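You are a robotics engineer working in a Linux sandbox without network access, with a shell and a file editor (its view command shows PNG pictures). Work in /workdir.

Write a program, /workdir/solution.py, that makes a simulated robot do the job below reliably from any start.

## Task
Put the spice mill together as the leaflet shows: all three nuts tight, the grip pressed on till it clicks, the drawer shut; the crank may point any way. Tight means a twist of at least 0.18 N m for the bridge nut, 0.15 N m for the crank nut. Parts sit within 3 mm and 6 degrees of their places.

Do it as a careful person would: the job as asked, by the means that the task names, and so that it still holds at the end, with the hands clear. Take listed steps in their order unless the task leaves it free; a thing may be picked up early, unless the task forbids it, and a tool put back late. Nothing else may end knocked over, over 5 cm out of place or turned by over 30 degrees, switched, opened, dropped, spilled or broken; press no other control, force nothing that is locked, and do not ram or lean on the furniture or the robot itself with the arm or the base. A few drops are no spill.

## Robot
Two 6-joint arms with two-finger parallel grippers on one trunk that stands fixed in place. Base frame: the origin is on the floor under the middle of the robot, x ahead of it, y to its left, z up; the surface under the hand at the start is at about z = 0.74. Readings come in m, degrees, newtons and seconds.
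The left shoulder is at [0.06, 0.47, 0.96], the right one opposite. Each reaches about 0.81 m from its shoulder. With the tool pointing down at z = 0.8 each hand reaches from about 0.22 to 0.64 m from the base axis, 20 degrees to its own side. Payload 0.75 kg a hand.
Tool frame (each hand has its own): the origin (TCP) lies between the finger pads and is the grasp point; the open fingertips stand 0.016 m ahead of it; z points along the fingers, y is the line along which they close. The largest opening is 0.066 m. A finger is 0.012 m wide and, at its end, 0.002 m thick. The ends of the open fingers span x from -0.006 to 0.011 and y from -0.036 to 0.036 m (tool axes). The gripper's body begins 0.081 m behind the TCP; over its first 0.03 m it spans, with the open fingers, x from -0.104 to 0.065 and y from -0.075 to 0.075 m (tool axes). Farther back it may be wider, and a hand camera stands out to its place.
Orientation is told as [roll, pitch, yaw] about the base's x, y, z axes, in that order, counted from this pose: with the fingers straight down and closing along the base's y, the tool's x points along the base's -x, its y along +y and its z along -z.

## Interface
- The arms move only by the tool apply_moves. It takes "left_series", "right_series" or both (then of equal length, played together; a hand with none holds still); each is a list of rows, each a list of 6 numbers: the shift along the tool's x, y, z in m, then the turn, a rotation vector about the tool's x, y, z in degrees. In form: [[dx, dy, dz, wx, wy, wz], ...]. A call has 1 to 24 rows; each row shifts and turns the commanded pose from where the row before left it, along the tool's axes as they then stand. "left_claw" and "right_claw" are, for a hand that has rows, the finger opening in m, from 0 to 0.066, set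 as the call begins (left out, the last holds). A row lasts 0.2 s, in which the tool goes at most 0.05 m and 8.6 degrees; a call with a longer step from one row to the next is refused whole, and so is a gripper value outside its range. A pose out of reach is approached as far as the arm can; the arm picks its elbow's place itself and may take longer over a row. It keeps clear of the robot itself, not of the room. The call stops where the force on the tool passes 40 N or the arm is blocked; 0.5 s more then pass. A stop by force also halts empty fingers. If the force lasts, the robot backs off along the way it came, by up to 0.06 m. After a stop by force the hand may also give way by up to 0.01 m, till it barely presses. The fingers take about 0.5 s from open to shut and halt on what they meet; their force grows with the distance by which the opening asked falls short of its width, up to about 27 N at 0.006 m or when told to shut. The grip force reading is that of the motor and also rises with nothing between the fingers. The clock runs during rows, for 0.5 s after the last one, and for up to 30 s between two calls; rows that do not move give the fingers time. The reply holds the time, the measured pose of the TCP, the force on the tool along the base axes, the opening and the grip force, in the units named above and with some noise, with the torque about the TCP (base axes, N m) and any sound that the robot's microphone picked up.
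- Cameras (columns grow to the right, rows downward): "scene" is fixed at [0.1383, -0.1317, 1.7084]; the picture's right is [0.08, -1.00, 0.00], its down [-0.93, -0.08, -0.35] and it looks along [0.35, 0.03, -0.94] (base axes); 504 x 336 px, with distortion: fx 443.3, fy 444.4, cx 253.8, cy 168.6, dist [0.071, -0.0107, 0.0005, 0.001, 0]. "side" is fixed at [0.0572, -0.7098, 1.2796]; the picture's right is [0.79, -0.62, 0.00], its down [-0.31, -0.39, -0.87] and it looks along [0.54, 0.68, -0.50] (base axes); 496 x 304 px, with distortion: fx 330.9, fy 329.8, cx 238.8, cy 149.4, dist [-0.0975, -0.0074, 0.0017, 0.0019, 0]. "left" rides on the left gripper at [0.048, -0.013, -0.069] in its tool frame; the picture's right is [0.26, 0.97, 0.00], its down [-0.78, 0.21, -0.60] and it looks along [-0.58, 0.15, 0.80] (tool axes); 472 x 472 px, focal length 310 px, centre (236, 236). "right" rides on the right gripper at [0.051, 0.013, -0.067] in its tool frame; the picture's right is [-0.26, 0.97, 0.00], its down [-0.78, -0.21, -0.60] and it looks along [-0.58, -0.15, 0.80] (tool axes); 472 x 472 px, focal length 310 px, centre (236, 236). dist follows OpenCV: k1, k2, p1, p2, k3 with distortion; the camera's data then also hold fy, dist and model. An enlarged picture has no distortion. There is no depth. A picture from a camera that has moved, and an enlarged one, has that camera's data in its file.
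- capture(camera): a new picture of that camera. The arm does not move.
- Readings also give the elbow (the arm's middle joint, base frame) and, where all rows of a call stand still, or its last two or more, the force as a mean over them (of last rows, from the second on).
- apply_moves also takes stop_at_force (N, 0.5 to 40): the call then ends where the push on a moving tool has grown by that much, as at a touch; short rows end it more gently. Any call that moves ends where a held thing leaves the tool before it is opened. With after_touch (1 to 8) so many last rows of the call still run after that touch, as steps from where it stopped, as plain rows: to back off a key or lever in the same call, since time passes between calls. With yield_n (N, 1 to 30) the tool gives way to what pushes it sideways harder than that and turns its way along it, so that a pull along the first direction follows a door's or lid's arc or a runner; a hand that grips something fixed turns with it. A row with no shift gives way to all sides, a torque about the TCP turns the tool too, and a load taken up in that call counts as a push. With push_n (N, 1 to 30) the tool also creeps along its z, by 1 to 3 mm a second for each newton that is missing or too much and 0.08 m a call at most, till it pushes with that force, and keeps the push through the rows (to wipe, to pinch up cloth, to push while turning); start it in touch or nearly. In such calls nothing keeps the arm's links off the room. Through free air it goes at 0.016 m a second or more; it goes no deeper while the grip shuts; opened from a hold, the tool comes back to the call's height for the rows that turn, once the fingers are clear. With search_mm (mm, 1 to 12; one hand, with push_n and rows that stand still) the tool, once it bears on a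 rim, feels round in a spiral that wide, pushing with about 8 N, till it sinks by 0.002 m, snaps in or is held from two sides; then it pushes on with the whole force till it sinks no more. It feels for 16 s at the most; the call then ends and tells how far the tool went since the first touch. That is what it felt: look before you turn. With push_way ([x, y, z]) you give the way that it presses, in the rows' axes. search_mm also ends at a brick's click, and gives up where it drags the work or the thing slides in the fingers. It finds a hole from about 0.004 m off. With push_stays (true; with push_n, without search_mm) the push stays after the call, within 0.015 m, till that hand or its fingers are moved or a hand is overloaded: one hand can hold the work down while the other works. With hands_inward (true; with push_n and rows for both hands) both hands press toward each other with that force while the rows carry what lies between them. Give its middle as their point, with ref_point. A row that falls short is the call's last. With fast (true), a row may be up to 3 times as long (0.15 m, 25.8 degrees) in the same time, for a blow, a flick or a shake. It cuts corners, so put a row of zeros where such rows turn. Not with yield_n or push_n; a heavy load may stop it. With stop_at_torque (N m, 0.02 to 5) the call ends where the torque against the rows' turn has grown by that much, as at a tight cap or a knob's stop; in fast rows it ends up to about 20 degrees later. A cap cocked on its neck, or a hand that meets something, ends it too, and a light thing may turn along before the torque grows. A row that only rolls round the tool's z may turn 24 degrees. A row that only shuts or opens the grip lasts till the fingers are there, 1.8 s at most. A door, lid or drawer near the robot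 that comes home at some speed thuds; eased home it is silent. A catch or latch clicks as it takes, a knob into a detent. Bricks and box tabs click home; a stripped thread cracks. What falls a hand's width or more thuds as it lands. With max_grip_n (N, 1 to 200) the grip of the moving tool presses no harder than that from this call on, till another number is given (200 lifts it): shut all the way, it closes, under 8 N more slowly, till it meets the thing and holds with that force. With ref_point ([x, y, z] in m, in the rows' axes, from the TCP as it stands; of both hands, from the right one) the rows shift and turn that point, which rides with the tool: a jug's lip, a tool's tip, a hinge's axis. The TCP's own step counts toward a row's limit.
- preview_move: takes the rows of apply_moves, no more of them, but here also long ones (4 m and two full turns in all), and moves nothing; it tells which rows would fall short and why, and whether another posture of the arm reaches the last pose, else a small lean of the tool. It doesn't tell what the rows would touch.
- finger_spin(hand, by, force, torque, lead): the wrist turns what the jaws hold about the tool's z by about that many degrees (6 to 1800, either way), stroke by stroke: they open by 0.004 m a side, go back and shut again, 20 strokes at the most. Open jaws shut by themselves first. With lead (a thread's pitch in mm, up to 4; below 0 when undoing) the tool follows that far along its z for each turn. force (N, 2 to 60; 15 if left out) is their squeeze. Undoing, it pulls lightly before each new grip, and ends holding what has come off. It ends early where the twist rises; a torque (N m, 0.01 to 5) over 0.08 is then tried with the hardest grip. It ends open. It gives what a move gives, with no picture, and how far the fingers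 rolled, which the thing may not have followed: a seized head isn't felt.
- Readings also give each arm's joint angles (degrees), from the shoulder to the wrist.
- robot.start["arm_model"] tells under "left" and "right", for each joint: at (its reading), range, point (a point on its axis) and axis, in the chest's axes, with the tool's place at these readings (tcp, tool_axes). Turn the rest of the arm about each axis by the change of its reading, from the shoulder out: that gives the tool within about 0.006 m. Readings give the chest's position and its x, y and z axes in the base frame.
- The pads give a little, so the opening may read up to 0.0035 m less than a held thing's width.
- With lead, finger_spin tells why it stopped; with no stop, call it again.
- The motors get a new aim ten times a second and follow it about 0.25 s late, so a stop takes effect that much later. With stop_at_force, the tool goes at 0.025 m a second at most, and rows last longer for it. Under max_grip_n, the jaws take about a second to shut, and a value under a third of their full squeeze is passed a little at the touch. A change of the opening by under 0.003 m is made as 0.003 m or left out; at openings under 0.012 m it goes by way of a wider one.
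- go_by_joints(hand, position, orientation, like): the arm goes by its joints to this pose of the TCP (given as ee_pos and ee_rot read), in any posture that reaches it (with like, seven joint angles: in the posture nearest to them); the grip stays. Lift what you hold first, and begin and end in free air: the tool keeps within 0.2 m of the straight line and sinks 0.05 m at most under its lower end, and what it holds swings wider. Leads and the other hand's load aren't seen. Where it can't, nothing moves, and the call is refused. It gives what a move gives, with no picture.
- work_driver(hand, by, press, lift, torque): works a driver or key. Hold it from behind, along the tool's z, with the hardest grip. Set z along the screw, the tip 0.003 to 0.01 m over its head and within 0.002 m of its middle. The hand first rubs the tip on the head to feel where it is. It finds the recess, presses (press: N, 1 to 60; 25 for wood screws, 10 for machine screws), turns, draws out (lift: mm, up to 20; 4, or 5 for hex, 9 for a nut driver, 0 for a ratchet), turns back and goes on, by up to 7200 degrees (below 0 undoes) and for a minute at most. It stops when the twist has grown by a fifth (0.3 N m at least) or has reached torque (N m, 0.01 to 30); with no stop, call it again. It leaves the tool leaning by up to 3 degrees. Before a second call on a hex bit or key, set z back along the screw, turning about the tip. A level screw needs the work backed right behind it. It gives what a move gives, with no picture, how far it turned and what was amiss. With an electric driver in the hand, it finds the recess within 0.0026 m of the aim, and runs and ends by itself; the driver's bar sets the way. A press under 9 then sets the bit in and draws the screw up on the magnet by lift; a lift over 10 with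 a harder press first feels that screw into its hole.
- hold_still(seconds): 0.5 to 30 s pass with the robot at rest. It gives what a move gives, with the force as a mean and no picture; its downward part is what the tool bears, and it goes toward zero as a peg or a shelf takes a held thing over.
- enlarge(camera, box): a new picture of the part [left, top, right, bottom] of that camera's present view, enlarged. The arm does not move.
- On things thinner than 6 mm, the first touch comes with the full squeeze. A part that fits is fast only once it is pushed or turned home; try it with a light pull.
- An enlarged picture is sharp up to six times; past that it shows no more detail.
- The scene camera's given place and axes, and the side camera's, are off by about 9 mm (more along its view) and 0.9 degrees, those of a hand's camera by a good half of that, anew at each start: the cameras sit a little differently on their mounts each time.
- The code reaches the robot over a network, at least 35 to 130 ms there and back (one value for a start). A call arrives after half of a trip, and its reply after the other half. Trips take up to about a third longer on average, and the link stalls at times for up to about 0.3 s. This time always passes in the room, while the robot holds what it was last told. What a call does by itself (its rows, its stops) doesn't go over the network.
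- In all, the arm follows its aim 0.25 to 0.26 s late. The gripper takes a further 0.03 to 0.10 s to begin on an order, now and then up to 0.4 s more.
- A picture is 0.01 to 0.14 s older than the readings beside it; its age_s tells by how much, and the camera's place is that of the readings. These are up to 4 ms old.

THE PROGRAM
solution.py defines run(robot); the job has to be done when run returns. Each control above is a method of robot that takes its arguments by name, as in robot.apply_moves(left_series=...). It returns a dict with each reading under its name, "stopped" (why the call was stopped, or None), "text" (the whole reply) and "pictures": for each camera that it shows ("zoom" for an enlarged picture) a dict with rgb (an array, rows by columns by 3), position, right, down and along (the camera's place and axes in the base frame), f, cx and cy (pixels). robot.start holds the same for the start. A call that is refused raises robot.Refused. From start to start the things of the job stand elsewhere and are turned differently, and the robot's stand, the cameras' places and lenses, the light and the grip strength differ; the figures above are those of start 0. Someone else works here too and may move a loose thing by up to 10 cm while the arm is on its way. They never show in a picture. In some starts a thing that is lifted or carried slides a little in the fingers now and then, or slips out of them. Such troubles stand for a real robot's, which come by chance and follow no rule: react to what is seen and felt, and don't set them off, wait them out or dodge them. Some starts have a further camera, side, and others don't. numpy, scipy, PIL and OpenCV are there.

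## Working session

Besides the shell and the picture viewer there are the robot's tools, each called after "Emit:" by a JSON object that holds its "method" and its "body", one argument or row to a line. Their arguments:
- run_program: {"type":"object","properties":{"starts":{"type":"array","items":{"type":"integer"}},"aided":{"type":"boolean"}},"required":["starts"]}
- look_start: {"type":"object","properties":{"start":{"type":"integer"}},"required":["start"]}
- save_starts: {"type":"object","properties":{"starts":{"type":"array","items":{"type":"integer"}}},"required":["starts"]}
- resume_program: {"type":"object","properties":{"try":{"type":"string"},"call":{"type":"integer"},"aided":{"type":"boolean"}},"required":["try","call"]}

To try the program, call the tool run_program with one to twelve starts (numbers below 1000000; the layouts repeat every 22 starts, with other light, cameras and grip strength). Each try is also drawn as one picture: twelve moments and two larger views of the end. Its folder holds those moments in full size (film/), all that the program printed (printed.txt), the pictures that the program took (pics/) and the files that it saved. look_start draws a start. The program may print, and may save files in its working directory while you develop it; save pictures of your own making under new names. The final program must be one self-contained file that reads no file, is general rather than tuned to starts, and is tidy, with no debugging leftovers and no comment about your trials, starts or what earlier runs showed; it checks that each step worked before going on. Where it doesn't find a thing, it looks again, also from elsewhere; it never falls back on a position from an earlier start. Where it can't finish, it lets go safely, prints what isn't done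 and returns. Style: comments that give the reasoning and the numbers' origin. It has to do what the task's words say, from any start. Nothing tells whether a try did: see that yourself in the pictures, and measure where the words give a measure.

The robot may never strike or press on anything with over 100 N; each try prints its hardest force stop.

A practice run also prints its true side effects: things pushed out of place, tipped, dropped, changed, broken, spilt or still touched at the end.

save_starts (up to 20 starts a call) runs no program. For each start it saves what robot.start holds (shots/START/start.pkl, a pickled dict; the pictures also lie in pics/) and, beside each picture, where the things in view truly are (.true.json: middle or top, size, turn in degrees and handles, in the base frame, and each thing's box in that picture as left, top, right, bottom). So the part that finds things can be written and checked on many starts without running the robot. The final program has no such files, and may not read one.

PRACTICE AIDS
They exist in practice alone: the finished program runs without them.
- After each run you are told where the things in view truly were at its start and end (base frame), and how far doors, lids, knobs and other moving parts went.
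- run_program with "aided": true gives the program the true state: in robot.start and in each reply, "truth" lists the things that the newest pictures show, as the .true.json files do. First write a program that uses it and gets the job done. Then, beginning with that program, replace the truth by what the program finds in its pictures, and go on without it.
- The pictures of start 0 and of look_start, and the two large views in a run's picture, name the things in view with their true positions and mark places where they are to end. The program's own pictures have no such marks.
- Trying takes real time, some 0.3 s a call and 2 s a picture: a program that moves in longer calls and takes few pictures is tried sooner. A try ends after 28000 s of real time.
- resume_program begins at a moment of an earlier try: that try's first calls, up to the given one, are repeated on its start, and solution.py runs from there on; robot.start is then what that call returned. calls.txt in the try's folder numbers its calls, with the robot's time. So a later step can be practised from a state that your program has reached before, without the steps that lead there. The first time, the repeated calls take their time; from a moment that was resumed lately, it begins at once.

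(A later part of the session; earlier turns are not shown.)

View /workdir/runs/053_start110/film.png

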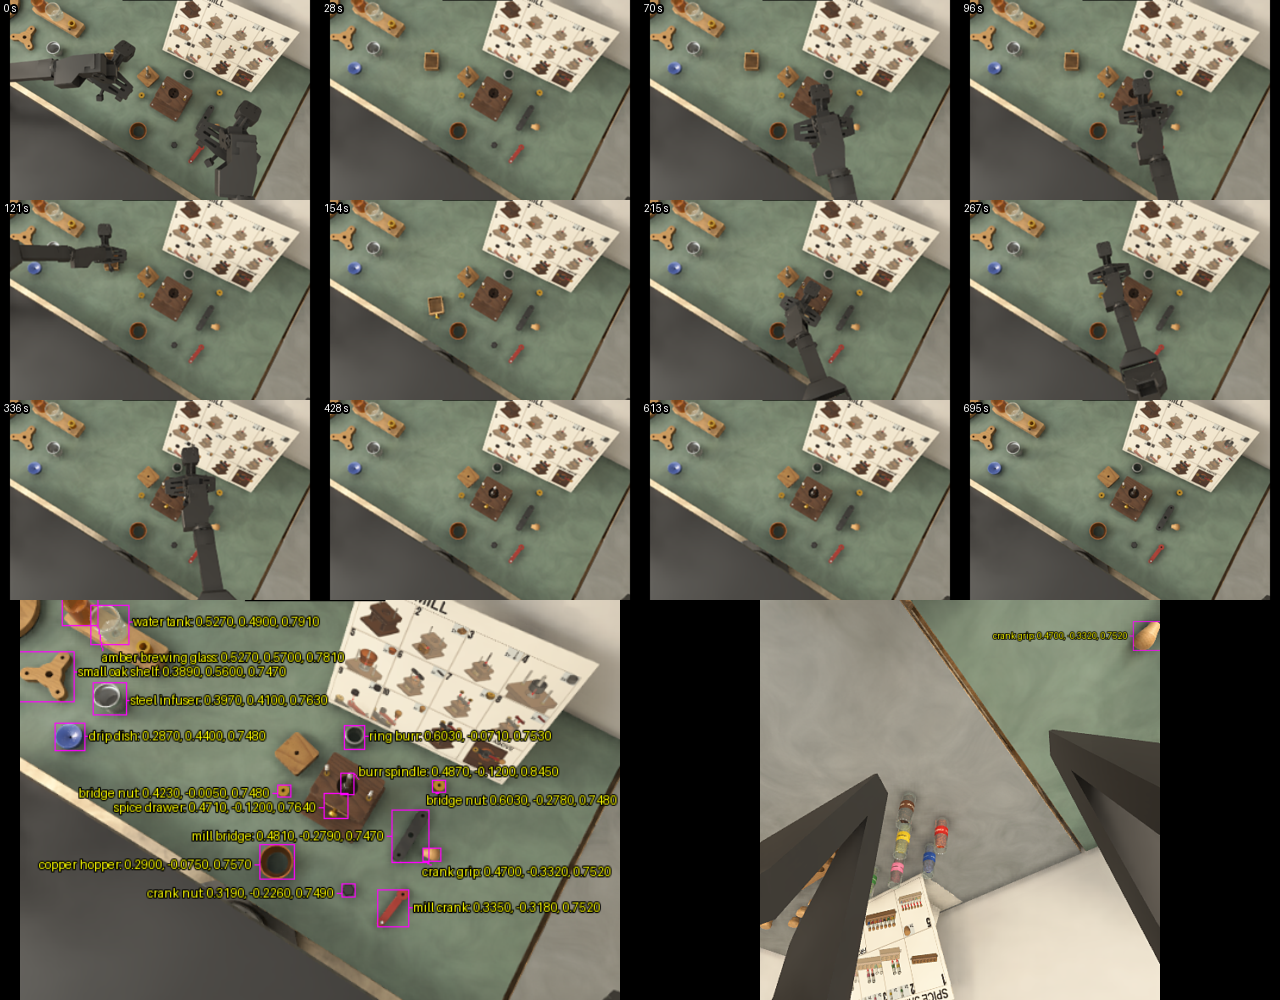

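```bash
cd /workdir && cat src/40_plan.py src/75_clear.py
```

```text
# ---------------------------------------------------------------------------------------------------------------
# Room: what the hand must keep clear of, and the grasps
# ---------------------------------------------------------------------------------------------------------------

def post(r, z0, z1, x=0, y=0):
    return x - r, x + r, y - r, y + r, z0, z1, r


# Boxes (x0, x1, y0, y1, z0, z1, radius of the upright edges) that enclose each thing.
SOLIDS = {
    'mill': [(-84, 56, -66, 66, 0, PORCH, 6), (-42, 42, -46, 46, 0, TOP, 0), (-48, 48, -60, 60, 58, TOP, 6),
             *(post(r, TOP, z, y=y) for y in (-STUD_Y, STUD_Y) for r, z in ((3, STUD_TIP), (6, TOP + 4)))],
    'block': [(-35, 35, -35, 35, 0, 18, 6)],
    'drawer': [(-36, 34, -29, 29, 0, 32, 0), (-55, -36, -9, 9, 8, 26, 3)],
    'spindle': [post(13, 0, 10), post(5, -11, 106)],
    'ring': [post(21, 0, 26)],
    'hopper': [post(34, 17, 34), post(29, 0, 17)],
    'bridge': [(-60, 60, -12, 12, 0, 14, 11)],
    'nut': [post(13, 0, 16)],
    'crank': [post(11, 0, 11.5), (0, 79, -7, 7, 0, 9.5, 6), post(3.5, 0, 25, x=PIN)],
    'cap': [post(13, 0, 18)],
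    'grip': [post(13.5, 9, 33), post(10, 0, 9)],
    'leaflet': [(-3, 100, -213, 213, 0, 312, 0)],
    'patch': [post(60, 0, 10)],
    'lane': [(-143, -84, -34, 34, 0, 40, 5)],
    'assembly': [post(34, TOP, 108), (-13, 13, -61, 61, 108, 138, 11), post(13, 108, 174)],
    'hand': [(-14, 11, -23, 23, -2, 16, 3), (-24, 17, -39, 39, -35, -2, 10), (-32, 32, -42, 42, -81, -35, 10),
             (-24, 24, -76, 76, -107, -80, 0), (24, 66, -24, 24, -92, -66, 0), (-36, 36, -34, 34, -240, -107, 10),
             (-110, -34, -34, 34, -152, -103, 0)],      # one that stays at the mill, in its tool's frame
    'stand': [(-300, 203, -700, 700, 780, 836, 0)],       # the plate that carries the arms, in the base frame
}


def grid(x0, x1, y0, y1, z0, z1, step):
    """Points on the faces of a box."""
    axes = [np.linspace(a, b, int((b - a) / step) + 2) for a, b in ((x0, x1), (y0, y1), (z0, z1))]
    points = np.stack(np.meshgrid(*axes), -1).reshape(-1, 3)
    return points[((points == (x0, y0, z0)) | (points == (x1, y1, z1))).any(1)]


def finger_points():
    """Points on the finger at +y when shut; its sections are (z, x0, x1, y0, y1)."""
    sections = np.array([(-81, -25, 25, 5, 26), (-55, -32, 32, 5, 27), (-35, -23, 16, 4, 25), (16, -5, 6, 0, 2)])
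    rows = [[np.interp(z, sections[:, 0], column) for column in sections.T[1:]] + [z, z]
            for z in np.linspace(-81, 16, 17)]
    return np.unique(np.vstack([grid(*row, 7) for row in rows]), axis=0)


FINGER_POINTS = finger_points()
# The fingers' rail, the hand's camera, the wrist, and the large camera mount.
HAND_POINTS = np.vstack([grid(-24, 24, -76, 76, -107, -80, 10), grid(25, 66, -24, 24, -92, -66, 10),
                         grid(-34, 34, -28, 28, -215, -107, 14), grid(-110, -34, -34, 34, -152, -103, 14)])


LOOSE = ('drawer', 'block', 'hopper', 'bridge', 'crank', 'ring', 'nut', 'nut', 'cap', 'grip', 'spindle')


class Thing:
    def __init__(self, kind, M, askew=False):
        self.kind, self.pose, self.shape, self.loose = kind, M, SHAPES.get(kind), kind in LOOSE
        self.askew = askew      # it leans on something, or lies on it
        self.sure = True        # that it is there, and of the side on which it lies

    @property
    def middle(self):
        return apply(self.pose, self.shape.middle)

    def slide_to(self, M):
        """Takes place and heading from a fit, whose height and tilt only hold the camera's errors."""
        middle = shift(*self.shape.middle)
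        self.pose = moved(self.pose @ middle, gap(self.pose @ middle, M @ middle) * (1, 1, 0, 0, 0, 1)) @ inv(middle)


class Room:
    """The table and some things on it."""

    def __init__(self, things):
        self.boxes = []
        for thing in things:
            for *bounds, r in SOLIDS[thing.kind]:
                low, high = np.array(bounds[::2], float), np.array(bounds[1::2], float)
                self.boxes.append((inv(thing.pose @ shift(*(low + high) / 2)), (high - low) / 2 - (r, r, 0), r))

    def __add__(self, other):
        both = Room([])
        both.boxes = self.boxes + other.boxes
        return both

    def distance(self, points, limit=30.0):
        """The least distance from some points to the things, up to a limit."""
        middle = (points.min(0) + points.max(0)) / 2
        radius = norm(points - middle, axis=1).max()
        for frame, half, r in self.boxes:
            if norm(np.maximum(abs(apply(frame, middle)) - half, 0)) - r - radius < limit:
                d = abs(apply(frame, points)) - half
                flat = np.hypot(*np.maximum(d[:, :2], 0).T) + np.minimum(d[:, :2].max(1), 0) - r
                both = np.hypot(np.maximum(flat, 0), np.maximum(d[:, 2], 0)) + np.minimum(np.maximum(flat, d[:, 2]), 0)
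                limit = min(limit, both.min())
        return limit

    def clearance(self, P, opening):
        """How near the hand comes to anything.  Only the fingertips are let near the table."""
        finger = FINGER_POINTS + (0, opening / 2, 0)
        fingers, hand = apply(P, np.vstack([finger, finger * (1, -1, 1)])), apply(P, HAND_POINTS)
        return min(self.distance(fingers), self.distance(hand) - 2, hand[:, 2].min() - 2, 8 * fingers[:, 2].min())

    def widest(self, poses, least):
        """The widest opening that leaves the hand room at some poses; the wider it is, the more its camera sees."""
        return next((w for w in range(OPEN, least, -5) if all(self.clearance(P, w) > 8 for P in poses)), least)


class Grasp:
    """The tool's pose on a part, the part's width there, the opening to come with, and how little it is liked."""

    def __init__(self, M, width, opening, cost):
        self.pose, self.width, self.opening, self.cost = M, width, opening, cost


PAD = 9         # how far ahead of the TCP the fingers bear on a part: they taper, and meet it near their tips
TILTS = (10, 20, 30, 38, 45, 52)


def pinch(point, azimuth, tilt, width, cost=0.0, spare=16, back=0.0):
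    M = lean(point, azimuth, tilt) @ shift(z=-PAD - back)
    return Grasp(M, width, min(width + spare, OPEN), cost + abs(tilt - 25) / 30)


def grasps_for(kind):
    """The grasps by which a part can be fitted."""
    if kind == 'drawer':
        return [pinch((-18, 0, 18), azimuth, tilt, 58) for azimuth in (0, 180) for tilt in TILTS]
    if kind == 'spindle':
        # Should it have fallen over, it is taken near its cone, where it lies highest, and with the very fingertips.
        return ([pinch((0, 0, z), 0, tilt, 10, (z - 50) / 30, 24) for z in (50, 66, 80) for tilt in TILTS]
                + [pinch((0, 0, z), 0, tilt, 10, 1.5, 24, 2.5) for z in (38, 50) for tilt in (45, 52, 60, 68)])
    if kind == 'ring':
        return [pinch((0, 0, 21), 0, tilt, 42, spare=14) for tilt in TILTS]
    if kind == 'hopper':
        # Wider than the jaws open, it is taken by its wall, which flares by 14 degrees near the rim.
        return [Grasp(shift(0, side * 31.6, 29) @ turn(0, -side * 14) @ lean((0, 0, 0), 0, tilt) @ shift(z=-PAD - 1),
                      3, 22, tilt / 30) for side in (1, -1) for tilt in (0, *TILTS)]
    if kind == 'bridge':
        # Held by one end, it turns in the fingers before a touch can be felt.
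        return [pinch((x, 0, 12), 0, tilt, 24, (x / 18) ** 2) for x in (0, -8, -14, -22, -30, -40) for tilt in TILTS]
    if kind in ('nut', 'cap'):
        return [pinch((0, 0, 11), 0, tilt, 26) for tilt in TILTS]
    if kind == 'crank':
        # Taken by its arm, it turns in the fingers as soon as the hub touches anything.
        return [pinch((x, 0, 10.5), azimuth, tilt, 14 if x else 22, 1.5 if x else 0)
                for x, azimuth in ((0, 0), (0, 180), (20, 0), (26, 180)) for tilt in TILTS]
    # The grip lies on its side, so the fingers come at it from any angle to its axis.
    return [pinch((0, 0, 22.5), 0, tilt, 27, abs(abs(tilt) - 55) / 60 - abs(tilt - 25) / 30 + 0.5 * (tilt < 0))
            for tilt in (-100, -85, -70, -55, -45, -35, -26, 40, 50, 60, 70, 80, 90, 100, 110, 120, 127)]


# Lines along which the jaws can close on a part that is only to be moved: a point, its axes (y is the line),
# the width, how little it is liked, and how far the fingers may tilt from the part's z axis.
ACROSS, ALONG, UPRIGHT = np.eye(4), turn(2, 90), turn(0, 90)
PINCHES = {
    'drawer': [((-18, 0, 16), ACROSS, 58, 0.3, 180), ((12, 0, 16), ACROSS, 58, 0.5, 180),
               ((-49, 0, 17), ACROSS, 17, 1.5, 180), ((-10, 0, 16), UPRIGHT, 31, 1, 180),
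               *(((0, y, 24), ACROSS, 4, 1, 45) for y in (-27, 27)), ((32, 0, 24), ALONG, 4, 1.2, 30)],
    'spindle': [((0, 0, z), ACROSS, 10, 0.3, 150) for z in (32, 55, 78)],
    'ring': [((0, 0, 13), ACROSS, 42, 0.3, 180)],
    'hopper': [((0, 0, 8), ACROSS, 52, 0.5, -70)],          # by its foot, and then only from beside or below
    'bridge': [((x, 0, 7), axes, width, 0.3 + abs(x) / 45, 180)
               for x in (0, -25, -48, 25) for axes, width in ((ACROSS, 24), (UPRIGHT, 14))],
    'nut': [((0, 0, 10.5), ACROSS, 26, 0.3, 180)],
    'cap': [((0, 0, 10.5), turn(2, a), 26, 0.3, 180) for a in (0, 30)],
    'crank': [*(((x, 0, 5), ACROSS, 14, 0.3 + abs(x - 30) / 40, 180) for x in (22, 40, 56)),
              ((35, 0, 5), UPRIGHT, 10, 0.5, 180), *(((0, 0, 6), turn(2, a), 22, 1.2, 70) for a in (0, 25, -25))],
    # The grip's head is nearly a ball; taken askew, it turns between the closing jaws.
    'grip': [((0, 0, 22), ACROSS, 27, 0.3, 180), ((0, 0, 10), ACROSS, 20, 1.5, 180), ((0, 0, 17), UPRIGHT, 33, 1.5, 0),
             *(((0, 0, 21), turn(0, a), 29, 0.3 + a / 35, 180) for a in (20, 40))],
}


def rough_grasps(kind):
    """The grasps by which a part can be moved, however it lies.  Some are shallow, to stay off the table."""
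    grasps = grasps_for(kind)
    for point, axes, width, cost, limit in PINCHES[kind]:
        for tilt in range(-180, 180, 12):
            for azimuth, back in ((0, 0), (180, 0), (0, 4.5), (180, 4.5)):
                if abs(tilt) <= limit or 0 < -limit <= abs(tilt):
                    M = shift(*point) @ axes @ lean((0, 0, 0), azimuth, tilt) @ shift(z=-PAD - back)
                    grasps.append(Grasp(M, width, min(width + 12, OPEN), cost + back / 9))
    return grasps
# ---------------------------------------------------------------------------------------------------------------
# Parts that are in the way, have fallen over, or lie where no hand can take them
# ---------------------------------------------------------------------------------------------------------------

SHOVE = 54          # the longest push between two looks: a pushed part soon veers off


def pushed(thing, start, direction, radius):
    """The poses of a part, each 2 mm, as a round peg goes against it in a straight line.

    The part slides and turns as the table's friction, spread evenly under it, lets it; the peg slips along it
    where it would have to push more than 25 degrees off the edge's normal.
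    """
    hull = cv2.convexHull(np.float32(apply(thing.pose, thing.shape.points)[:, :2]))[:, 0]
    edge = level(np.vstack([np.linspace(a, b, int(norm(b - a)) + 2)[1:] for a, b in zip(hull, np.roll(hull, 1, 0))]), 0)
    spread, M = 0.5 * ((edge - edge.mean(0)) ** 2).sum(1).mean(), np.eye(4)
    for step in count():
        peg, points = start + 2 * step * direction, apply(M, edge)
        contact, middle = points[norm(points - peg, axis=1).argmin()], points.mean(0)
        if norm(contact - peg) < radius:
            lever = np.cross((0, 0, 1), contact - middle)
            give, normal = np.eye(3) + np.outer(lever, lever) / spread, (contact - peg) / norm(contact - peg)
            angle = np.clip(wrap(heading(np.linalg.solve(give, direction)) - heading(normal)), -25, 25)
            force = apply(turn(2, angle), normal)
            force *= (radius - norm(contact - peg)) / max(normal @ give @ force, 0.5)
            M = shift(*middle + force) @ turn(2, np.degrees(lever @ force / spread)) @ shift(*-middle) @ M
        yield M @ thing.pose


class Porter(Handler):
    def within_reach(self, kind, M, room, limit=np.inf):
        return any(effort(hold) < limit for hold in self.takes(kind, M, room, rough_grasps(kind)))

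    def leave_on_table(self, thing, takes):
        """One of some holds, and a hold that leaves the part on a free patch, as near to its first rest as can be."""
        kind, room = thing.kind, self.room(thing)
        for more, arms in product((0, 25, 40, 55, 70, 90), (self.arms, [takes[0].arm])):
            pitch = abs(RESTS[kind][0][0] - more)
            sides = {(pitch, 0), (-pitch, 0), (0, pitch), (0, -pitch)} if len(spins(kind)) < 3 else [(pitch, 0)]
            legs = [(take, hold_on_table(take.arm, take.grasp, kind, M, room, 0.75 if more else 0.3))
                    for tilts in sides for M in self.free_places(thing, tilts, *arms, spots=4) for take in takes]
            best = min(legs, key=lambda leg: effort(*leg), default=None)
            if best and effort(*best) < np.inf:
                return best

    def put_aside(self, thing):
        """Moves a part to a free patch; tells whether there was a way to."""
        def awkward(take):
            # A hand tilts by some 55 degrees; a grasp farther than that from the part's top can't set it upright.
            return effort(take) + max(125 - slant(take.grasp.pose), 0) / 10 * (RESTS[thing.kind][0][0] == 0)

        if not thing.sure:
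            self.inspect(thing)
        takes = feasible(self.takes(thing.kind, thing.pose, self.room(thing), rough_grasps(thing.kind)))
        takes.sort(key=awkward)
        # Besides the best takes, one of each other sort is tried: with a shallow one the hand can roll farthest.
        others = {take.grasp.cost: take for take in reversed(takes[5:])}.values()
        leg = takes and self.leave_on_table(thing, takes[:5] + sorted(others, key=awkward)[:6])
        if leg:
            self.carry(thing, *leg)
        return bool(leg)

    def carry(self, thing, take, leave):
        print('CARRY', thing.kind, take.arm.side, round(take.cost, 1), round(leave.cost, 1), to_vector(take.grasp.pose), to_vector(leave.pose))  # dbg
        self.pick(thing, take)
        self.set_down(leave)

    def put_down(self, arm):
        """Empties a hand."""
        leg = self.leave_on_table(arm.held[0], [Hold(0, arm, arm.grasp, None)])
        if leg is None:
            raise Trouble(f'there is no place to put the {arm.held[0].kind} down')
        self.set_down(leg[1])

    def pushes(self, thing, arms):
        """The straight pushes that one of the arms can give a part: length, hold, direction, the part's poses.

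        The peg is the shut fingertips, or the cone of the held spindle, which reaches behind the mill and farther out.
        """
        held = arms[0].held
        if held:
            radius, tool = 13 if thing.middle[2] > 9 else 7, inv(held[1])
            styles = [shift(z=16) @ turn(1, -a) @ turn(2, -heading(tool[:2, 2])) @ tool for a in (0, 12, 24, 36)]
        else:
            radius, styles = 5, [lean((0, 0, 7), 0, tilt) @ shift(z=-16) for tilt in (10, 25, 40, 50, 57)]
        room, part = self.room(thing, *held[:1] if held else ()), Room([thing])
        middle = thing.middle * (1, 1, 0)
        least = min(room.distance(apply(thing.pose, thing.shape.points)) - 6, 1)    # it may slide along what it touches
        # A part veers off by up to 25 degrees, and must not go over the table's edge.
        for angle in range(-60, 61, 15) if self.ahead(middle) < 70 else range(0, 360, 15):
            along, across = turn(2, angle)[:3, :2].T
            half = abs((apply(thing.pose, thing.shape.points) - middle) @ across).max()
            for aside in np.array([0, -1, 1]) * half * (0.75 if half > 25 else 0.4):
                start = middle + aside * across
                while part.distance(start[None] + (0, 0, 8)) < radius + 9:
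                    start = start - 2 * along
                hold = self.hold_for_pushing(start, along * SHOVE, styles, room, arms, part)
                if hold.cost < np.inf:
                    poses = list(islice(pushed(thing, start, along, radius), 100))
                    for length in (24, 38, SHOVE, 80, 110, 140, 170, 198):
                        end = self.hold_for_pushing(start + along * length, 0 * along, styles, room, arms, Room([]))
                        if (end.cost == np.inf or self.ahead(middle + along * length) < min(self.ahead(middle), 60)
                                or any(room.distance(apply(M, thing.shape.points)) < least
                                       for M in poses[length // 2:max(length // 2 - 16, 8):-4])):
                            break
                        yield length, hold, along, poses

    def plan_push(self, thing, goal_room, arms):
        """The shortest push after which a hand can take a part, or else one that brings it nearer and into the open."""
        def remoteness(M):
            p = apply(M, thing.shape.middle)
            return min(abs(norm((p - arm.shoulder)[:2]) - 450) for arm in self.arms) - goal_room.distance(p[None], 60)

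        def trouble(push):
            # What is drawn toward the shoulder stays within reach, wherever it veers.
            length, hold, along, _ = push
            outward = thing.middle - hold.arm.shoulder
            return length + 25 * hold.cost + max(norm(outward[:2]) - 560, 0) * along @ outward / norm(outward) / 2

        pushes = sorted(self.pushes(thing, arms), key=trouble)
        for length, hold, along, poses in pushes:
            takes = self.takes(thing.kind, poses[length // 2], goal_room, grasps_for(thing.kind))
            if any(effort(take) < 2.5 for take in takes):
                break
        else:
            gains = [remoteness(thing.pose) - remoteness(poses[length // 2]) - length / 8
                     for length, _, _, poses in pushes]
            if max(gains, default=0) <= 0:
                return None
            length, hold, along, poses = pushes[np.argmax(gains)]
        return hold, along * min(length, SHOVE), poses[min(length, SHOVE) // 2]

    def hold_for_pushing(self, start, way, styles, room, arms, part):
        def room_for(arm, P):
            if arm.held is None:
                return True
            spine = apply(P @ arm.held[1], [(0, 0, z) for z in (-11, 0, 20, 35, 50, 65)])
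            return all(room.distance(spine + move) > 8 and room.distance(spine[1:2] + move) > 16
                       for move in (0 * way, way / 2, way, (0, 0, 25), (0, 0, 50)))

        holds = [Hold(np.inf, None, None, None)]
        for arm in arms if room.distance(np.array([start + way * k + (0, 0, 8) for k in (0, 0.5, 1)])) > 7 else ():
            opening = arm.width if arm.held else 0
            tools = [shift(*start) @ turn(2, heading(start - arm.shoulder) + aside) @ style
                     for style in styles for aside in (0, -12, 12, -25, 25, -40, 40, -65, 65, -90, 90)]
            options = [(P, [P, shift(*way) @ P, shift(*way / 2) @ P, shift(z=35) @ P]) for P in tools
                       if arm.margin(P) > 0 and room_for(arm, P) and part.clearance(P, opening) > 2.5]
            holds.append(easiest(arm, None, room, opening, options))
        return min(holds, key=lambda hold: hold.cost)

    def nudge(self, thing, goal_room, arms):
        """Pushes a part toward a place where a hand can take it; tells whether there was a way to."""
        push = self.plan_push(thing, goal_room, arms)
        if push:
            self.shove(thing, *push)
        return bool(push)

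    def shove(self, thing, hold, way, expected):
        arm, before = hold.arm, thing.middle
        print('SHOVE', thing.kind, arm.side, round(hold.cost, 1), to_vector(hold.pose), way, to_vector(expected))  # dbg
        self.travel(arm, shift(z=45) @ hold.pose, self.room().widest([shift(z=28) @ hold.pose], 0))
        arm.line(shift(z=35) @ hold.pose, 6)
        P = shift(*apply(self.see_lying(arm, thing, 4), thing.shape.middle) - before) @ hold.pose
        if not arm.held:
            arm.jaws(0)
        self.lower(arm, P, feel=0, step=6)
        # Where the shoulder has to rise on the way, its friction is taken up first, or the peg would drag.
        for _ in range(6 if (arm.joints_for(shift(*way) @ P) - arm.joints)[1] < -0.3 else 0):
            if (arm.pose - P)[2, 3] < 2:
                arm.line(shift(z=3.5) @ arm.pose, 3)
        for share in np.linspace(0, 1, int(norm(way) / 5) + 1)[1:]:
            arm.line(shift(*way * share) @ P, 2.5)
            print('    shove', gap(shift(*way * share) @ P, arm.pose), arm.force)  # dbg
            if norm(gap(shift(*way * share) @ P, arm.pose)[:2]) > 8:
                break
        arm.line(shift(*-6 * way / norm(way)) @ arm.pose, 3)
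        self.lift(arm, 35)
        thing.pose, self.begun = expected, True
        self.inspect(thing)

    def free(self, thing):
        """Does one thing that makes a part easier to take: moves it, moves a neighbour, or pushes it."""
        neighbours = [t for t in self.movable() if t is not thing and norm(t.middle - thing.middle) < 160]
        if not (self.put_aside(thing)
                or any(self.within_reach(thing.kind, thing.pose, self.room(thing, t)) and self.put_aside(t)
                       for t in neighbours)
                or self.nudge(thing, self.room(thing), self.arms)):
            raise Trouble(f'no hand can get at the {thing.kind}', thing)

    def make_room(self, thing, leave):
        """Moves what lies where a part could change hands; tells whether there was any such thing."""
        others, bare = [t for t in self.movable() if t is not thing], copy(self)
        bare.things = [t for t in self.things if t not in others]
        cost, legs = bare.plan(thing, leave)
        if cost == np.inf or len(legs) == 1 or not self.within_reach(thing.kind, thing.pose, self.room(thing)):
            return False
        place = apply(legs[0][1].pose, thing.shape.middle) * (1, 1, 0)
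        self.reserved = [Thing('patch', shift(*place))]
        others.sort(key=lambda t: norm(t.middle - place))
        return any(self.put_aside(t) for t in others if norm(t.middle - place) < 90 + t.shape.radius)

    def movable(self):
        """The parts that may be put elsewhere for the time being."""
        return [t for t in self.things if t.loose and t.kind not in ('block', 'spindle')]

    def stranded(self, limit=3.5):
        """The parts that no hand could take with less effort than limit, once the mill is built up."""
        room = Room([t for t in self.things if not t.loose or t.kind == 'block'] + [Thing('assembly', np.eye(4))])
        # After many setbacks it is better to get on; a part is tried for again when its turn comes.
        return [t for t in self.movable() if self.setbacks < 7 and not self.within_reach(t.kind, t.pose, room, limit)]

    def bring_near(self, arms):
        """Moves or pushes the stranded parts, as far as there is a way to."""
        for thing in self.stranded():
            for _ in range(7):
                if not thing.sure:
                    self.inspect(thing)
                room = self.room(thing, *self.loose('spindle')) + Room([Thing('assembly', np.eye(4))])
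                if not ((arms[0].held is None and self.put_aside(thing)) or self.nudge(thing, room, arms)):
                    break
                if thing not in self.stranded():
                    break

    def fetch(self, kind, leave):
        """Gets a part into a hand that can bring it to the mill; gives the hold for that."""
        for arm in self.arms:
            if arm.held:
                thing, old = arm.held[0], arm.hold
                # After a failure the same grasp gets one more try; more for the spindle, which can't be stood up.
                if thing.kind == kind and old.failures < (4 if kind == 'spindle' else 1):
                    hold = leave(arm, arm.grasp, self.room(thing))
                    old.failures += 1
                    if hold.cost < np.inf:
                        return hold
                self.put_down(arm)
        for n in range(8):
            self.reserved = []
            plans = [(*self.plan(thing, leave), thing) for thing in self.loose(kind)]
            cost, legs, thing = min(plans, key=lambda plan: plan[0])
            if cost == np.inf:
                if not self.make_room(thing, leave):
                    self.free(thing)
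                continue
            print('PLAN', thing.kind, *[f'{a.arm.side} {a.cost:.1f} {b.cost:.1f} {a.grasp.pose[:3, 3]} {180 - slant(a.grasp.pose):.0f} {to_vector(b.pose)}' for a, b in legs])  # dbg
            take, hold = legs[-1]
            if len(legs) > 1:
                self.carry(thing, *legs[0])
                take.pose = shift(*(thing.pose - legs[0][1].pose)[:2, 3]) @ take.pose
            if thing.sure:
                # A part that hardly matches its model in the fingers is probably held some other way up.
                if self.pick(thing, take) > 0.36 - 0.04 * n:
                    return hold
                self.put_down(take.arm)
        raise Trouble(f'no way was found to bring the {kind} to the mill')
```

```bash
cd /workdir && cat src/70_handle.py
```

```text
# ---------------------------------------------------------------------------------------------------------------
# Choosing grasps, picking a part up and setting it down
# ---------------------------------------------------------------------------------------------------------------

APPROACH = 55       # the hand comes in along its fingers from this far, where its camera sees all of a part


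class Hold:
    """An arm and a grasp that can take or leave a part at a pose, and how awkward that is."""

    def __init__(self, cost, arm, grasp, M, stroke=0):
        self.cost, self.arm, self.grasp, self.pose, self.stroke = cost, arm, grasp, M, stroke
        self.failures = 0


def effort(*holds):
    """How awkward some holds with one grasp are together."""
    return holds[0].grasp.cost + sum(hold.cost for hold in holds)


def feasible(holds):
    return sorted((hold for hold in holds if hold.cost < np.inf), key=effort)


def spins(kind):
    """The turns about a part's own axis that leave it as it is."""
    return range(0, 360, {'drawer': 360, 'crank': 360, 'bridge': 180, 'cap': 60}.get(kind, 10))


def easiest(arm, grasp, room, opening, options):
    """The least awkward of some options (the part's pose, the tool's path), by joint margins and clearance."""
    rated = []
    for M, path in options:
        q = arm.joints_for(path[0])
        if (q > LOWEST).all() and (q < HIGHEST).all():
            margin = min(arm.margin(P) for P in path)
            if margin > -2:
                slope = abs(path[0][2, 1])
                cost = max(0, 1 - margin / 12, arm.strain(path[0])) + (abs(q[3]) + abs(q[5])) / 300 + 2 * slope
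                rated.append((cost, M, path))
    best = Hold(np.inf, arm, grasp, None)
    for cost, M, path in sorted(rated, key=lambda r: r[0]):
        crowding = 0
        for P in path:
            if cost + crowding < best.cost:
                clear = room.clearance(P, opening)
                crowding = max(crowding, 2 * max(0, 1 - clear / 12) ** 2 if clear > 2.5 else np.inf)
        if cost + crowding < best.cost:
            best = Hold(cost + crowding, arm, grasp, M)
    return best


def hold_on_table(arm, grasp, kind, M, room, roll=0.3):
    """The jaws close about level: roll is the sine of their greatest slope."""
    options = []
    for spin in spins(kind):
        P = M @ turn(2, spin) @ grasp.pose
        if abs(P[2, 1]) < roll and P[2, 2] < -0.3:
            path = [P, P @ shift(z=-18), P @ shift(z=-APPROACH), shift(z=25) @ P @ shift(z=-30)]
            options.append((M @ turn(2, spin), path))
    return easiest(arm, grasp, room, grasp.opening, options)


def off_the_table(kind, grasp):
    """Whether a grasp keeps the hand off the table, with the part in its first rest."""
    poses = [resting(kind, *RESTS[kind][0]) @ turn(2, spin) @ grasp.pose for spin in spins(kind)]
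    return any(abs(P[2, 1]) < 0.3 and Room([]).clearance(P, grasp.opening) > 2.5 for P in poses)


def hold_on_mill(goals, way_out, arm, grasp, room):
    """The part comes to one of its goals against way_out, a shift; the hand leaves along its fingers."""
    options = [(goal, [goal @ grasp.pose, goal @ grasp.pose @ shift(z=-25),
                       *(shift(*np.multiply(way_out, k)) @ goal @ grasp.pose for k in (0.25, 0.5, 1))])
               for goal in goals]
    return easiest(arm, grasp, room, min(grasp.width + 8, OPEN), options)


# A nut on its thread is held this much nearer the fingertips than it is carried, which keeps them 6 mm off its seat.
SHALLOW = shift(z=-4.5)


def hold_for_turning(seat, arm, grasp, room):
    """The longest stroke about a nut's axis, up to 144 degrees; the pose is the nut's where the stroke begins."""
    def free(angle):
        path = [seat @ turn(2, angle) @ shift(z=height) @ grasp.pose @ SHALLOW for height in (0, 10, 22)]
        return all(arm.margin(P) > 0 for P in path) and all(room.clearance(P, grasp.opening) > 3.5 for P in path)

    angles = heading(seat[:3, 3] - arm.shoulder) + np.arange(-120, 121, 6)
    angles = np.array([a for a in angles if free(a)])
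    run = max(np.split(angles, np.flatnonzero(np.diff(angles) > 7) + 1), key=len)
    stroke = min(6 * (len(run) - 1), 144)
    if stroke < 36:
        return Hold(np.inf, arm, grasp, None)
    begin, end = (seat @ turn(2, run.mean() + k * stroke / 2) for k in (1, -1))
    return Hold(200 / stroke - 1 + max(arm.strain(M @ grasp.pose) for M in (begin, end)), arm, grasp, begin, stroke)


class Handler(Cell):
    def takes(self, kind, M, room, grasps):
        return (hold_on_table(arm, grasp, kind, M, room) for grasp in grasps for arm in self.arms)

    def plan(self, thing, leave):
        """The legs (a hold to take, a hold to leave) that bring a part to the mill: one, or two by way of the table.

        leave(arm, grasp, room) gives the hold at the mill.  The legs come with their cost.
        """
        room, kind = self.room(thing), thing.kind
        takes = list(self.takes(kind, thing.pose, room, grasps_for(kind)))
        leaves = [leave(take.arm, take.grasp, room) for take in takes]
        direct = min(zip(takes, leaves), key=lambda leg: effort(*leg))
        best, takes, leaves = [direct], feasible(takes)[:4], feasible(leaves)
        if not leaves:
            raise Trouble(f'no hand can bring the {kind} to its place')
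        leaves = [hold for hold in leaves if off_the_table(kind, hold.grasp)][:5]
        # A second leg takes a minute and is one more chance to slip, so it has to be clearly easier.
        limit = effort(*direct) - (9 if kind == 'spindle' else 2)
        takes = takes or feasible(self.takes(kind, thing.pose, room, rough_grasps(kind)))[:6]
        if takes and leaves and limit > effort(takes[0]) + effort(leaves[0]):
            for M in self.free_places(thing, RESTS[kind][0], takes[0].arm, leaves[0].arm):
                first = min(((h, hold_on_table(h.arm, h.grasp, kind, M, room)) for h in takes),
                            key=lambda leg: effort(*leg))
                if effort(*first) + effort(leaves[0]) < limit:
                    second = min(((hold_on_table(h.arm, h.grasp, kind, M, room), h) for h in leaves),
                                 key=lambda leg: effort(*leg))
                    if effort(*first) + effort(*second) < limit:
                        best, limit = [first, second], effort(*first) + effort(*second) - 0.3
        return sum(effort(*leg) + 2 for leg in best), best

    def lane(self):
        """What the drawer and the hand that brings it pass through."""
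        return [Thing('lane', np.eye(4))] if any(t.kind == 'drawer' and t.loose for t in self.things) else []

    def ahead(self, point):
        """How far a point is from the table's near edge, or from the stand's plate where that hangs over it."""
        return min(point[0] - MAT[0], apply(inv(self.stand.pose), point)[0] - PLATE_EDGE)

    def free_places(self, thing, tilts, *arms, spots=8):
        """Poses of a tilted part on free patches of the mat; first the roomy ones that the arms reach well."""
        room, rest = self.room(thing, self.stand), resting(thing.kind, *tilts)
        room += Room(self.reserved + (self.lane() if thing.kind != 'drawer' else []))
        rated = []
        for p in (np.array([x, y, 5.0]) for x in range(-290, 60, 25) for y in range(-325, 326, 25)):
            spare = room.distance(p[None], 99) - min(thing.shape.radius, 45)
            ahead = self.ahead(p) - thing.shape.radius
            # A hand works best 450 mm from its shoulder; beyond 650 it has to tilt, and at 720 its reach ends.
            reach = np.array([norm((p - arm.shoulder)[:2]) for arm in arms])
            if spare > 12 and ahead > 20 and reach.max() < 700:
                strain = abs(reach - 450).max() + 3 * max(reach.max() - 650, 0)
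                rated.append((strain + 3 * max(45 - spare, 0) + max(110 - ahead, 0), *p[:2]))
        poses = [shift(x, y) @ turn(2, a) @ rest for _, x, y in sorted(rated)[:spots]
                 for a in range(0, period(thing.kind, rest), 20)]
        return [M for M in poses if room.distance(apply(M, thing.shape.points)) > 12]

    def see_lying(self, arm, thing, spread):
        """Looks at a part on the table.  Gives its pose by this arm's reckoning, here and now."""
        view = arm.look(thing.middle, 2.2 * thing.shape.radius + 4 * spread)
        spin = spread if period(thing.kind, thing.pose) > 1 else 0.1
        sigma = (spread, spread, *((3, 4, 4, 4) if thing.askew else (1.5, 0.5, 0.5, spin)))
        found = locate(view, thing.shape, thing.pose, sigma, others=self.scenery(thing))
        if found.count < 20:        # out of this camera's sight
            return thing.pose
        # A part that is found at the same place time and again may only lie a little unlike its rests.
        if found.score < (0.33 if self.setbacks < 5 else 0.15):
            raise Trouble(f'the {thing.kind} is not where it was', thing)
        thing.slide_to(found.pose)
        return found.pose

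    def see_held(self, arm):
        """Measures how the part sits in the fingers; gives the fit's score."""
        thing, held = arm.held
        view = arm.look(apply(arm.pose @ held, thing.shape.middle), 2.3 * thing.shape.radius)
        pads, others = arm.pose @ shift(z=PAD), self.scenery(thing)
        # Between the pads it can slide, and turn about the line along which they close, far more than otherwise.
        found = locate(view, thing.shape, arm.pose @ held, (2, 0.7, 2, 2, 5, 2), pads, others)
        guesses = [pads @ turn(1, a) @ inv(pads) @ arm.pose @ held for a in range(-36, 37, 4)]
        wider = locate(view, thing.shape, arm.pose @ held, (5, 1, 5, 2, 25, 2), pads, others, guesses, keep=3)
        found = wider if wider.score > found.score + 0.06 else found
        if found.score > 0.25:
            arm.held = thing, inv(arm.pose) @ found.pose
        return found.score

    def pick(self, thing, hold):
        """Takes a part up; gives the score of its fit in the fingers."""
        arm, grasp = hold.arm, hold.grasp
        thing.pose = hold.pose
        way_in = [thing.pose @ grasp.pose @ shift(z=-back) for back in (APPROACH, 35, 15)]
        self.travel(arm, shift(z=12) @ way_in[0], self.room(thing).widest(way_in, grasp.opening))
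        arm.line(way_in[0])
        arm.line(self.see_lying(arm, thing, 6) @ grasp.pose @ shift(z=-28), 8, stop_at_force=GENTLY)
        M = self.see_lying(arm, thing, 1.5)
        P = M @ grasp.pose
        arm.settle(P @ shift(z=-22), 1.2, 3, 5)
        arm.line(P @ shift(z=-9), 3, grasp.opening, stop_at_force=GENTLY)
        arm.settle(P, 0.8, 1, 2)
        print('before', gap(P, arm.pose))  # dbg
        if norm(gap(P, arm.pose)[:3]) > 5:
            raise Trouble(f'the hand did not get to the {thing.kind}', thing)
        arm.jaws(0, max_grip_n=200)
        print('width', arm.width, gap(P, arm.pose))  # dbg
        if not max(grasp.width - 4.5, 0.5 * grasp.width) < arm.width < grasp.width + 3:
            raise Trouble(f'the fingers missed the {thing.kind}', thing)
        arm.held, arm.hold, thing.askew, self.begun = (thing, inv(arm.pose) @ M), hold, False, True
        if Room([self.stand]).distance(apply(shift(z=35) @ M, thing.shape.points)) < 10:
            arm.line(arm.pose @ shift(z=-45), 5)        # out from under the stand's plate
        self.lift(arm, 30 if norm(M[:2, 3]) > 60 else WAYS[thing.kind].rise)       # off the table, or off the spindle
        return self.see_held(arm)

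    def lift(self, arm, height):
        """Goes straight up.  The shoulder's friction first swallows some 15 mm, so it goes in stages and steers."""
        start = arm.pose
        for _ in range(int(height / 10) + 7):
            left = height - (arm.pose - start)[2, 3]
            if left < 4:
                break
            arm.line(shift(z=height - left + min(left, 14)) @ start, 4)

    def lower(self, arm, P, free=0.0, step=4.0, feel=4.0, axis=None):
        """Lowers the hand to a pose, or till it bears on something.  Gives the height left.

        It steers down to the height free above the pose.  Where a rim holds it up, it feels round in
        spirals up to feel wide, also turning a little about an upright axis.
        """
        lag, width = 0.0, 2.5
        while True:
            start = arm.pose
            way = gap(start, P)
            left, stuck = -way[2], arm.bearing or lag > 30      # in free air it lags by 25 mm at most
            if left < 1.2 or (stuck and (left < 3 or width > feel)):
                return left
            if stuck:
                a = np.arange(1, 25) * np.pi / 4
                r = width * np.minimum(a / 12, np.minimum(1, (a[-1] - a) / 2))
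                about = start if axis is None else axis
                about, twist = shift(*about[:3, 3]), r * np.sin(a / 3) * (0 if axis is None else 0.5)
                arm.follow([arm.leant(shift(x + way[0], y + way[1]) @ about @ turn(2, t) @ inv(about) @ start)
                            for x, y, t in zip(r * np.cos(a), r * np.sin(a), twist)], stop_at_force=18)
                sunk = (start - arm.pose)[2, 3]
                lag, width = 0 if arm.reply['stopped'] else lag - sunk, 2.5 if sunk > 3 else width + 1.5
                print('    wiggle', gap(P, arm.pose), round(lag, 1), arm.force)  # dbg
                continue
            # Steering a hand that doesn't sink would only wind the arm up.
            if lag > 0:
                arm.nod(depth := 3)
            else:
                way *= left > free
                way[2] = -(depth := min(step, left + 0.5))
                arm.line(arm.leant(moved(start, way)), step / 2.5)
            sunk = (start - arm.pose)[2, 3]
            lag = 0 if sunk > 0.35 * depth else lag + depth - sunk
            print('    sink', gap(P, arm.pose), round(lag, 1), arm.force)  # dbg

    def let_go(self, arm, opening):
        thing, held = arm.held
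        arm.ease()
        thing.pose, arm.held = arm.pose @ held, None
        arm.jaws(opening)
        self.withdraw(arm)

    def withdraw(self, arm):
        """Takes open fingers off a part: back along themselves, or upward where the other hand is in that way."""
        other = Room([t for t in self.things if t.kind == 'hand'])
        ways = [shift(z=12) @ arm.pose @ shift(z=-45),
                *(shift(*apply(turn(2, a), (18, 0, 40))) @ arm.pose for a in range(0, 360, 45))]
        arm.line(max(ways, key=lambda P: min(other.clearance(P, arm.width), 20)), 6)

    def set_down(self, hold):
        """Leaves the held part on the table.  One that can't be left in its first rest falls into some rest."""
        arm = hold.arm
        thing = arm.held[0]
        self.travel(arm, shift(z=40) @ hold.pose @ inv(arm.held[1]))
        arm.line(shift(z=18) @ hold.pose @ inv(arm.held[1]), 6)
        seen = self.see_held(arm) > 0.5
        self.lower(arm, hold.pose @ inv(arm.held[1]), feel=0)
        self.let_go(arm, hold.grasp.opening)
        thing.pose = shift(*(thing.pose - hold.pose)[:2, 3]) @ hold.pose
        thing.sure = seen and abs(slant(hold.pose) - RESTS[thing.kind][0][0]) < 1
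```

```bash
cd /workdir && cat dev/mc0.py; grep -l "not where it was" runs/0[3-5]*/printed.txt | while read f; do echo "$f: $(grep -E 'not where it was|slipped' $f | sed 's/Trying to [^:]*: //' | uniq | tr '\n' '|' | cut -c1-200)"; done
```

```text
"""Monte-Carlo dry run of the planner: perturbed layouts, parts moved or dropped"""
from pl0 import *
import pl0
class MC(Dry):
    def scatter(s,t,how):
        room=s.room(t,s.stand); rng=s.rng
        for _ in range(200):
            if how=='moved':
                M=shift(*apply(turn(2,rng.uniform(0,360)),(rng.uniform(60,100),0,0)))@t.pose@turn(2,0)
                M=shift(*apply(M,t.shape.middle))@turn(2,rng.uniform(-30,30))@shift(*-apply(M,t.shape.middle))@M
            else:
                p=t.middle[:2]*rng.uniform(0.3,1.1)+rng.normal(0,50,2); R=RESTS[t.kind]
                M=shift(*p)@turn(2,rng.uniform(0,360))@resting(t.kind,*R[rng.integers(len(R))])
            m=apply(M,t.shape.middle)
            if room.distance(apply(M,t.shape.points))>3 and s.ahead(m)>30 and abs(m[1])<440 and m[0]<170 and min(norm((m-a.shoulder)[:2]) for a in s.arms)<700:
                t.pose=M; s.line+=f' *{how} {t.kind}({m[0]:.0f},{m[1]:.0f})/{slant(M):.0f}'; return True
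    def pick(s,thing,hold):
        if thing.kind in s.events:
            how=s.events.pop(thing.kind)
            if how=='moved' and thing.kind=='spindle': pass
            elif s.scatter(thing,how):
                if thing.kind=='spindle': s.things=[t for t in s.things]
                raise Again()
        s.n+=1
        if s.n>40: raise Trouble('LOOP')
        return Dry.pick(s,thing,hold)
class Again(Exception): pass
def mc(seed):
    i=seed%20; rng=np.random.default_rng(seed)
    c=cell_for(i,MC); c.rng=rng; c.n=0; c.line=f'{seed:3d} L{i:<2d}'; t0=time.time(); nuts=list(NUT_SEATS); bad=False
    W=shift(*rng.normal(0,4,2))@c.base; c.base=c.stand.pose=W
    for a in c.arms: a.base=W
    for t in c.things:
        if t.kind in LOOSE and t.kind not in('block','spindle'): t.pose=shift(*rng.normal(0,1.5,2))@t.pose@turn(2,rng.normal(0,2))
        if t.kind=='leaflet': t.pose=shift(*rng.normal(0,2,2))@t.pose
    kinds=['drawer','spindle','ring','hopper','bridge','nut','crank','cap','grip']
    c.events={k:rng.choice(['moved','dropped']) for k in rng.choice(kinds,EV,replace=False)}
    for n,(name,step) in enumerate(c.steps()):
        if n in (0,9): continue
        h=None; done=False
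        for c.setbacks in range(5):
            try:
                with contextlib.redirect_stdout(io.StringIO()): step()
                done=True; break
            except Again: pass
            except Trouble as e:
                c.line+=' xx '+str(e)
                if 'LOOP' in str(e) or 'no hand' in str(e): break
            except Stop as e:
                if n!=2: h=c.h; t=h.arm.held[0]; h.arm.held=None
                done=True; break
        if not done: c.line+=' FAILED'; bad=True; break
        c.line+='|'
        if n in(2,3): continue
        t.loose=False; t.pose=nuts.pop(0) if t.kind=='nut' else CAP_SEAT if t.kind=='cap' else SEAT.get(t.kind) if t.kind in SEAT else h.pose
        if t.kind=='crank': c.team=h.team; c.line+=f'@{heading(t.pose[:2,0]):.0f}'
    print(c.line,f'{time.time()-t0:.0f}s',flush=True)
EV=int(sys.argv[1])
if __name__=='__main__':
    from multiprocessing import Pool
    seeds=range(int(sys.argv[2]),int(sys.argv[3])) if len(sys.argv)==4 else list(map(int,sys.argv[3:]))
    Pool(2).map(mc,seeds,1)
runs/036_start2/printed.txt: the hopper is not where it was.|
runs/036_start7/printed.txt: the hopper is not where it was.|
runs/036_start9/printed.txt: the spindle is not where it was.|
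runs/037_start14/printed.txt: the grip is not where it was.|the spindle slipped out of the fingers.|
runs/037_start4/printed.txt: the nut slipped out of the fingers.|the nut is not where it was.|
runs/042_start23/printed.txt: the drawer is not where it was.|
runs/042_start28/printed.txt: the hopper is not where it was.|
runs/043_start23/printed.txt: the drawer is not where it was.|the drawer slipped out of the fingers.|the bridge is not where it was.|
runs/049_start30/printed.txt: the cap slipped out of the fingers.|the cap is not where it was.|
runs/049_start45/printed.txt: the hopper slipped out of the fingers.|the grip is not where it was.|
runs/049_start54/printed.txt: the cap is not where it was.|
runs/050_start44/printed.txt: the hopper is not where it was.|
runs/050_start67/printed.txt: the ring is not where it was.|
runs/051_start48/printed.txt: the drawer slipped out of the fingers.|the drawer is not where it was.|the drawer slipped out of the fingers.|the hopper slipped out of the fingers.|the nut slipped out of the fingers.|the crank slipp
runs/051_start68/printed.txt: the nut is not where it was.|
runs/051_start89/printed.txt: the drawer is not where it was.|the spindle slipped out of the fingers.|the grip is not where it was.|
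runs/052_start101/printed.txt: the cap is not where it was.|
runs/052_start103/printed.txt: the bridge is not where it was.|
runs/052_start95/printed.txt: the drawer is not where it was.|
runs/052_start96/printed.txt: the hopper slipped out of the fingers.|the hopper is not where it was.|
runs/053_start102/printed.txt: the drawer is not where it was.|
runs/053_start110/printed.txt: the ring is not where it was.|
runs/053_start113/printed.txt: the nut slipped out of the fingers.|the nut is not where it was.|
```

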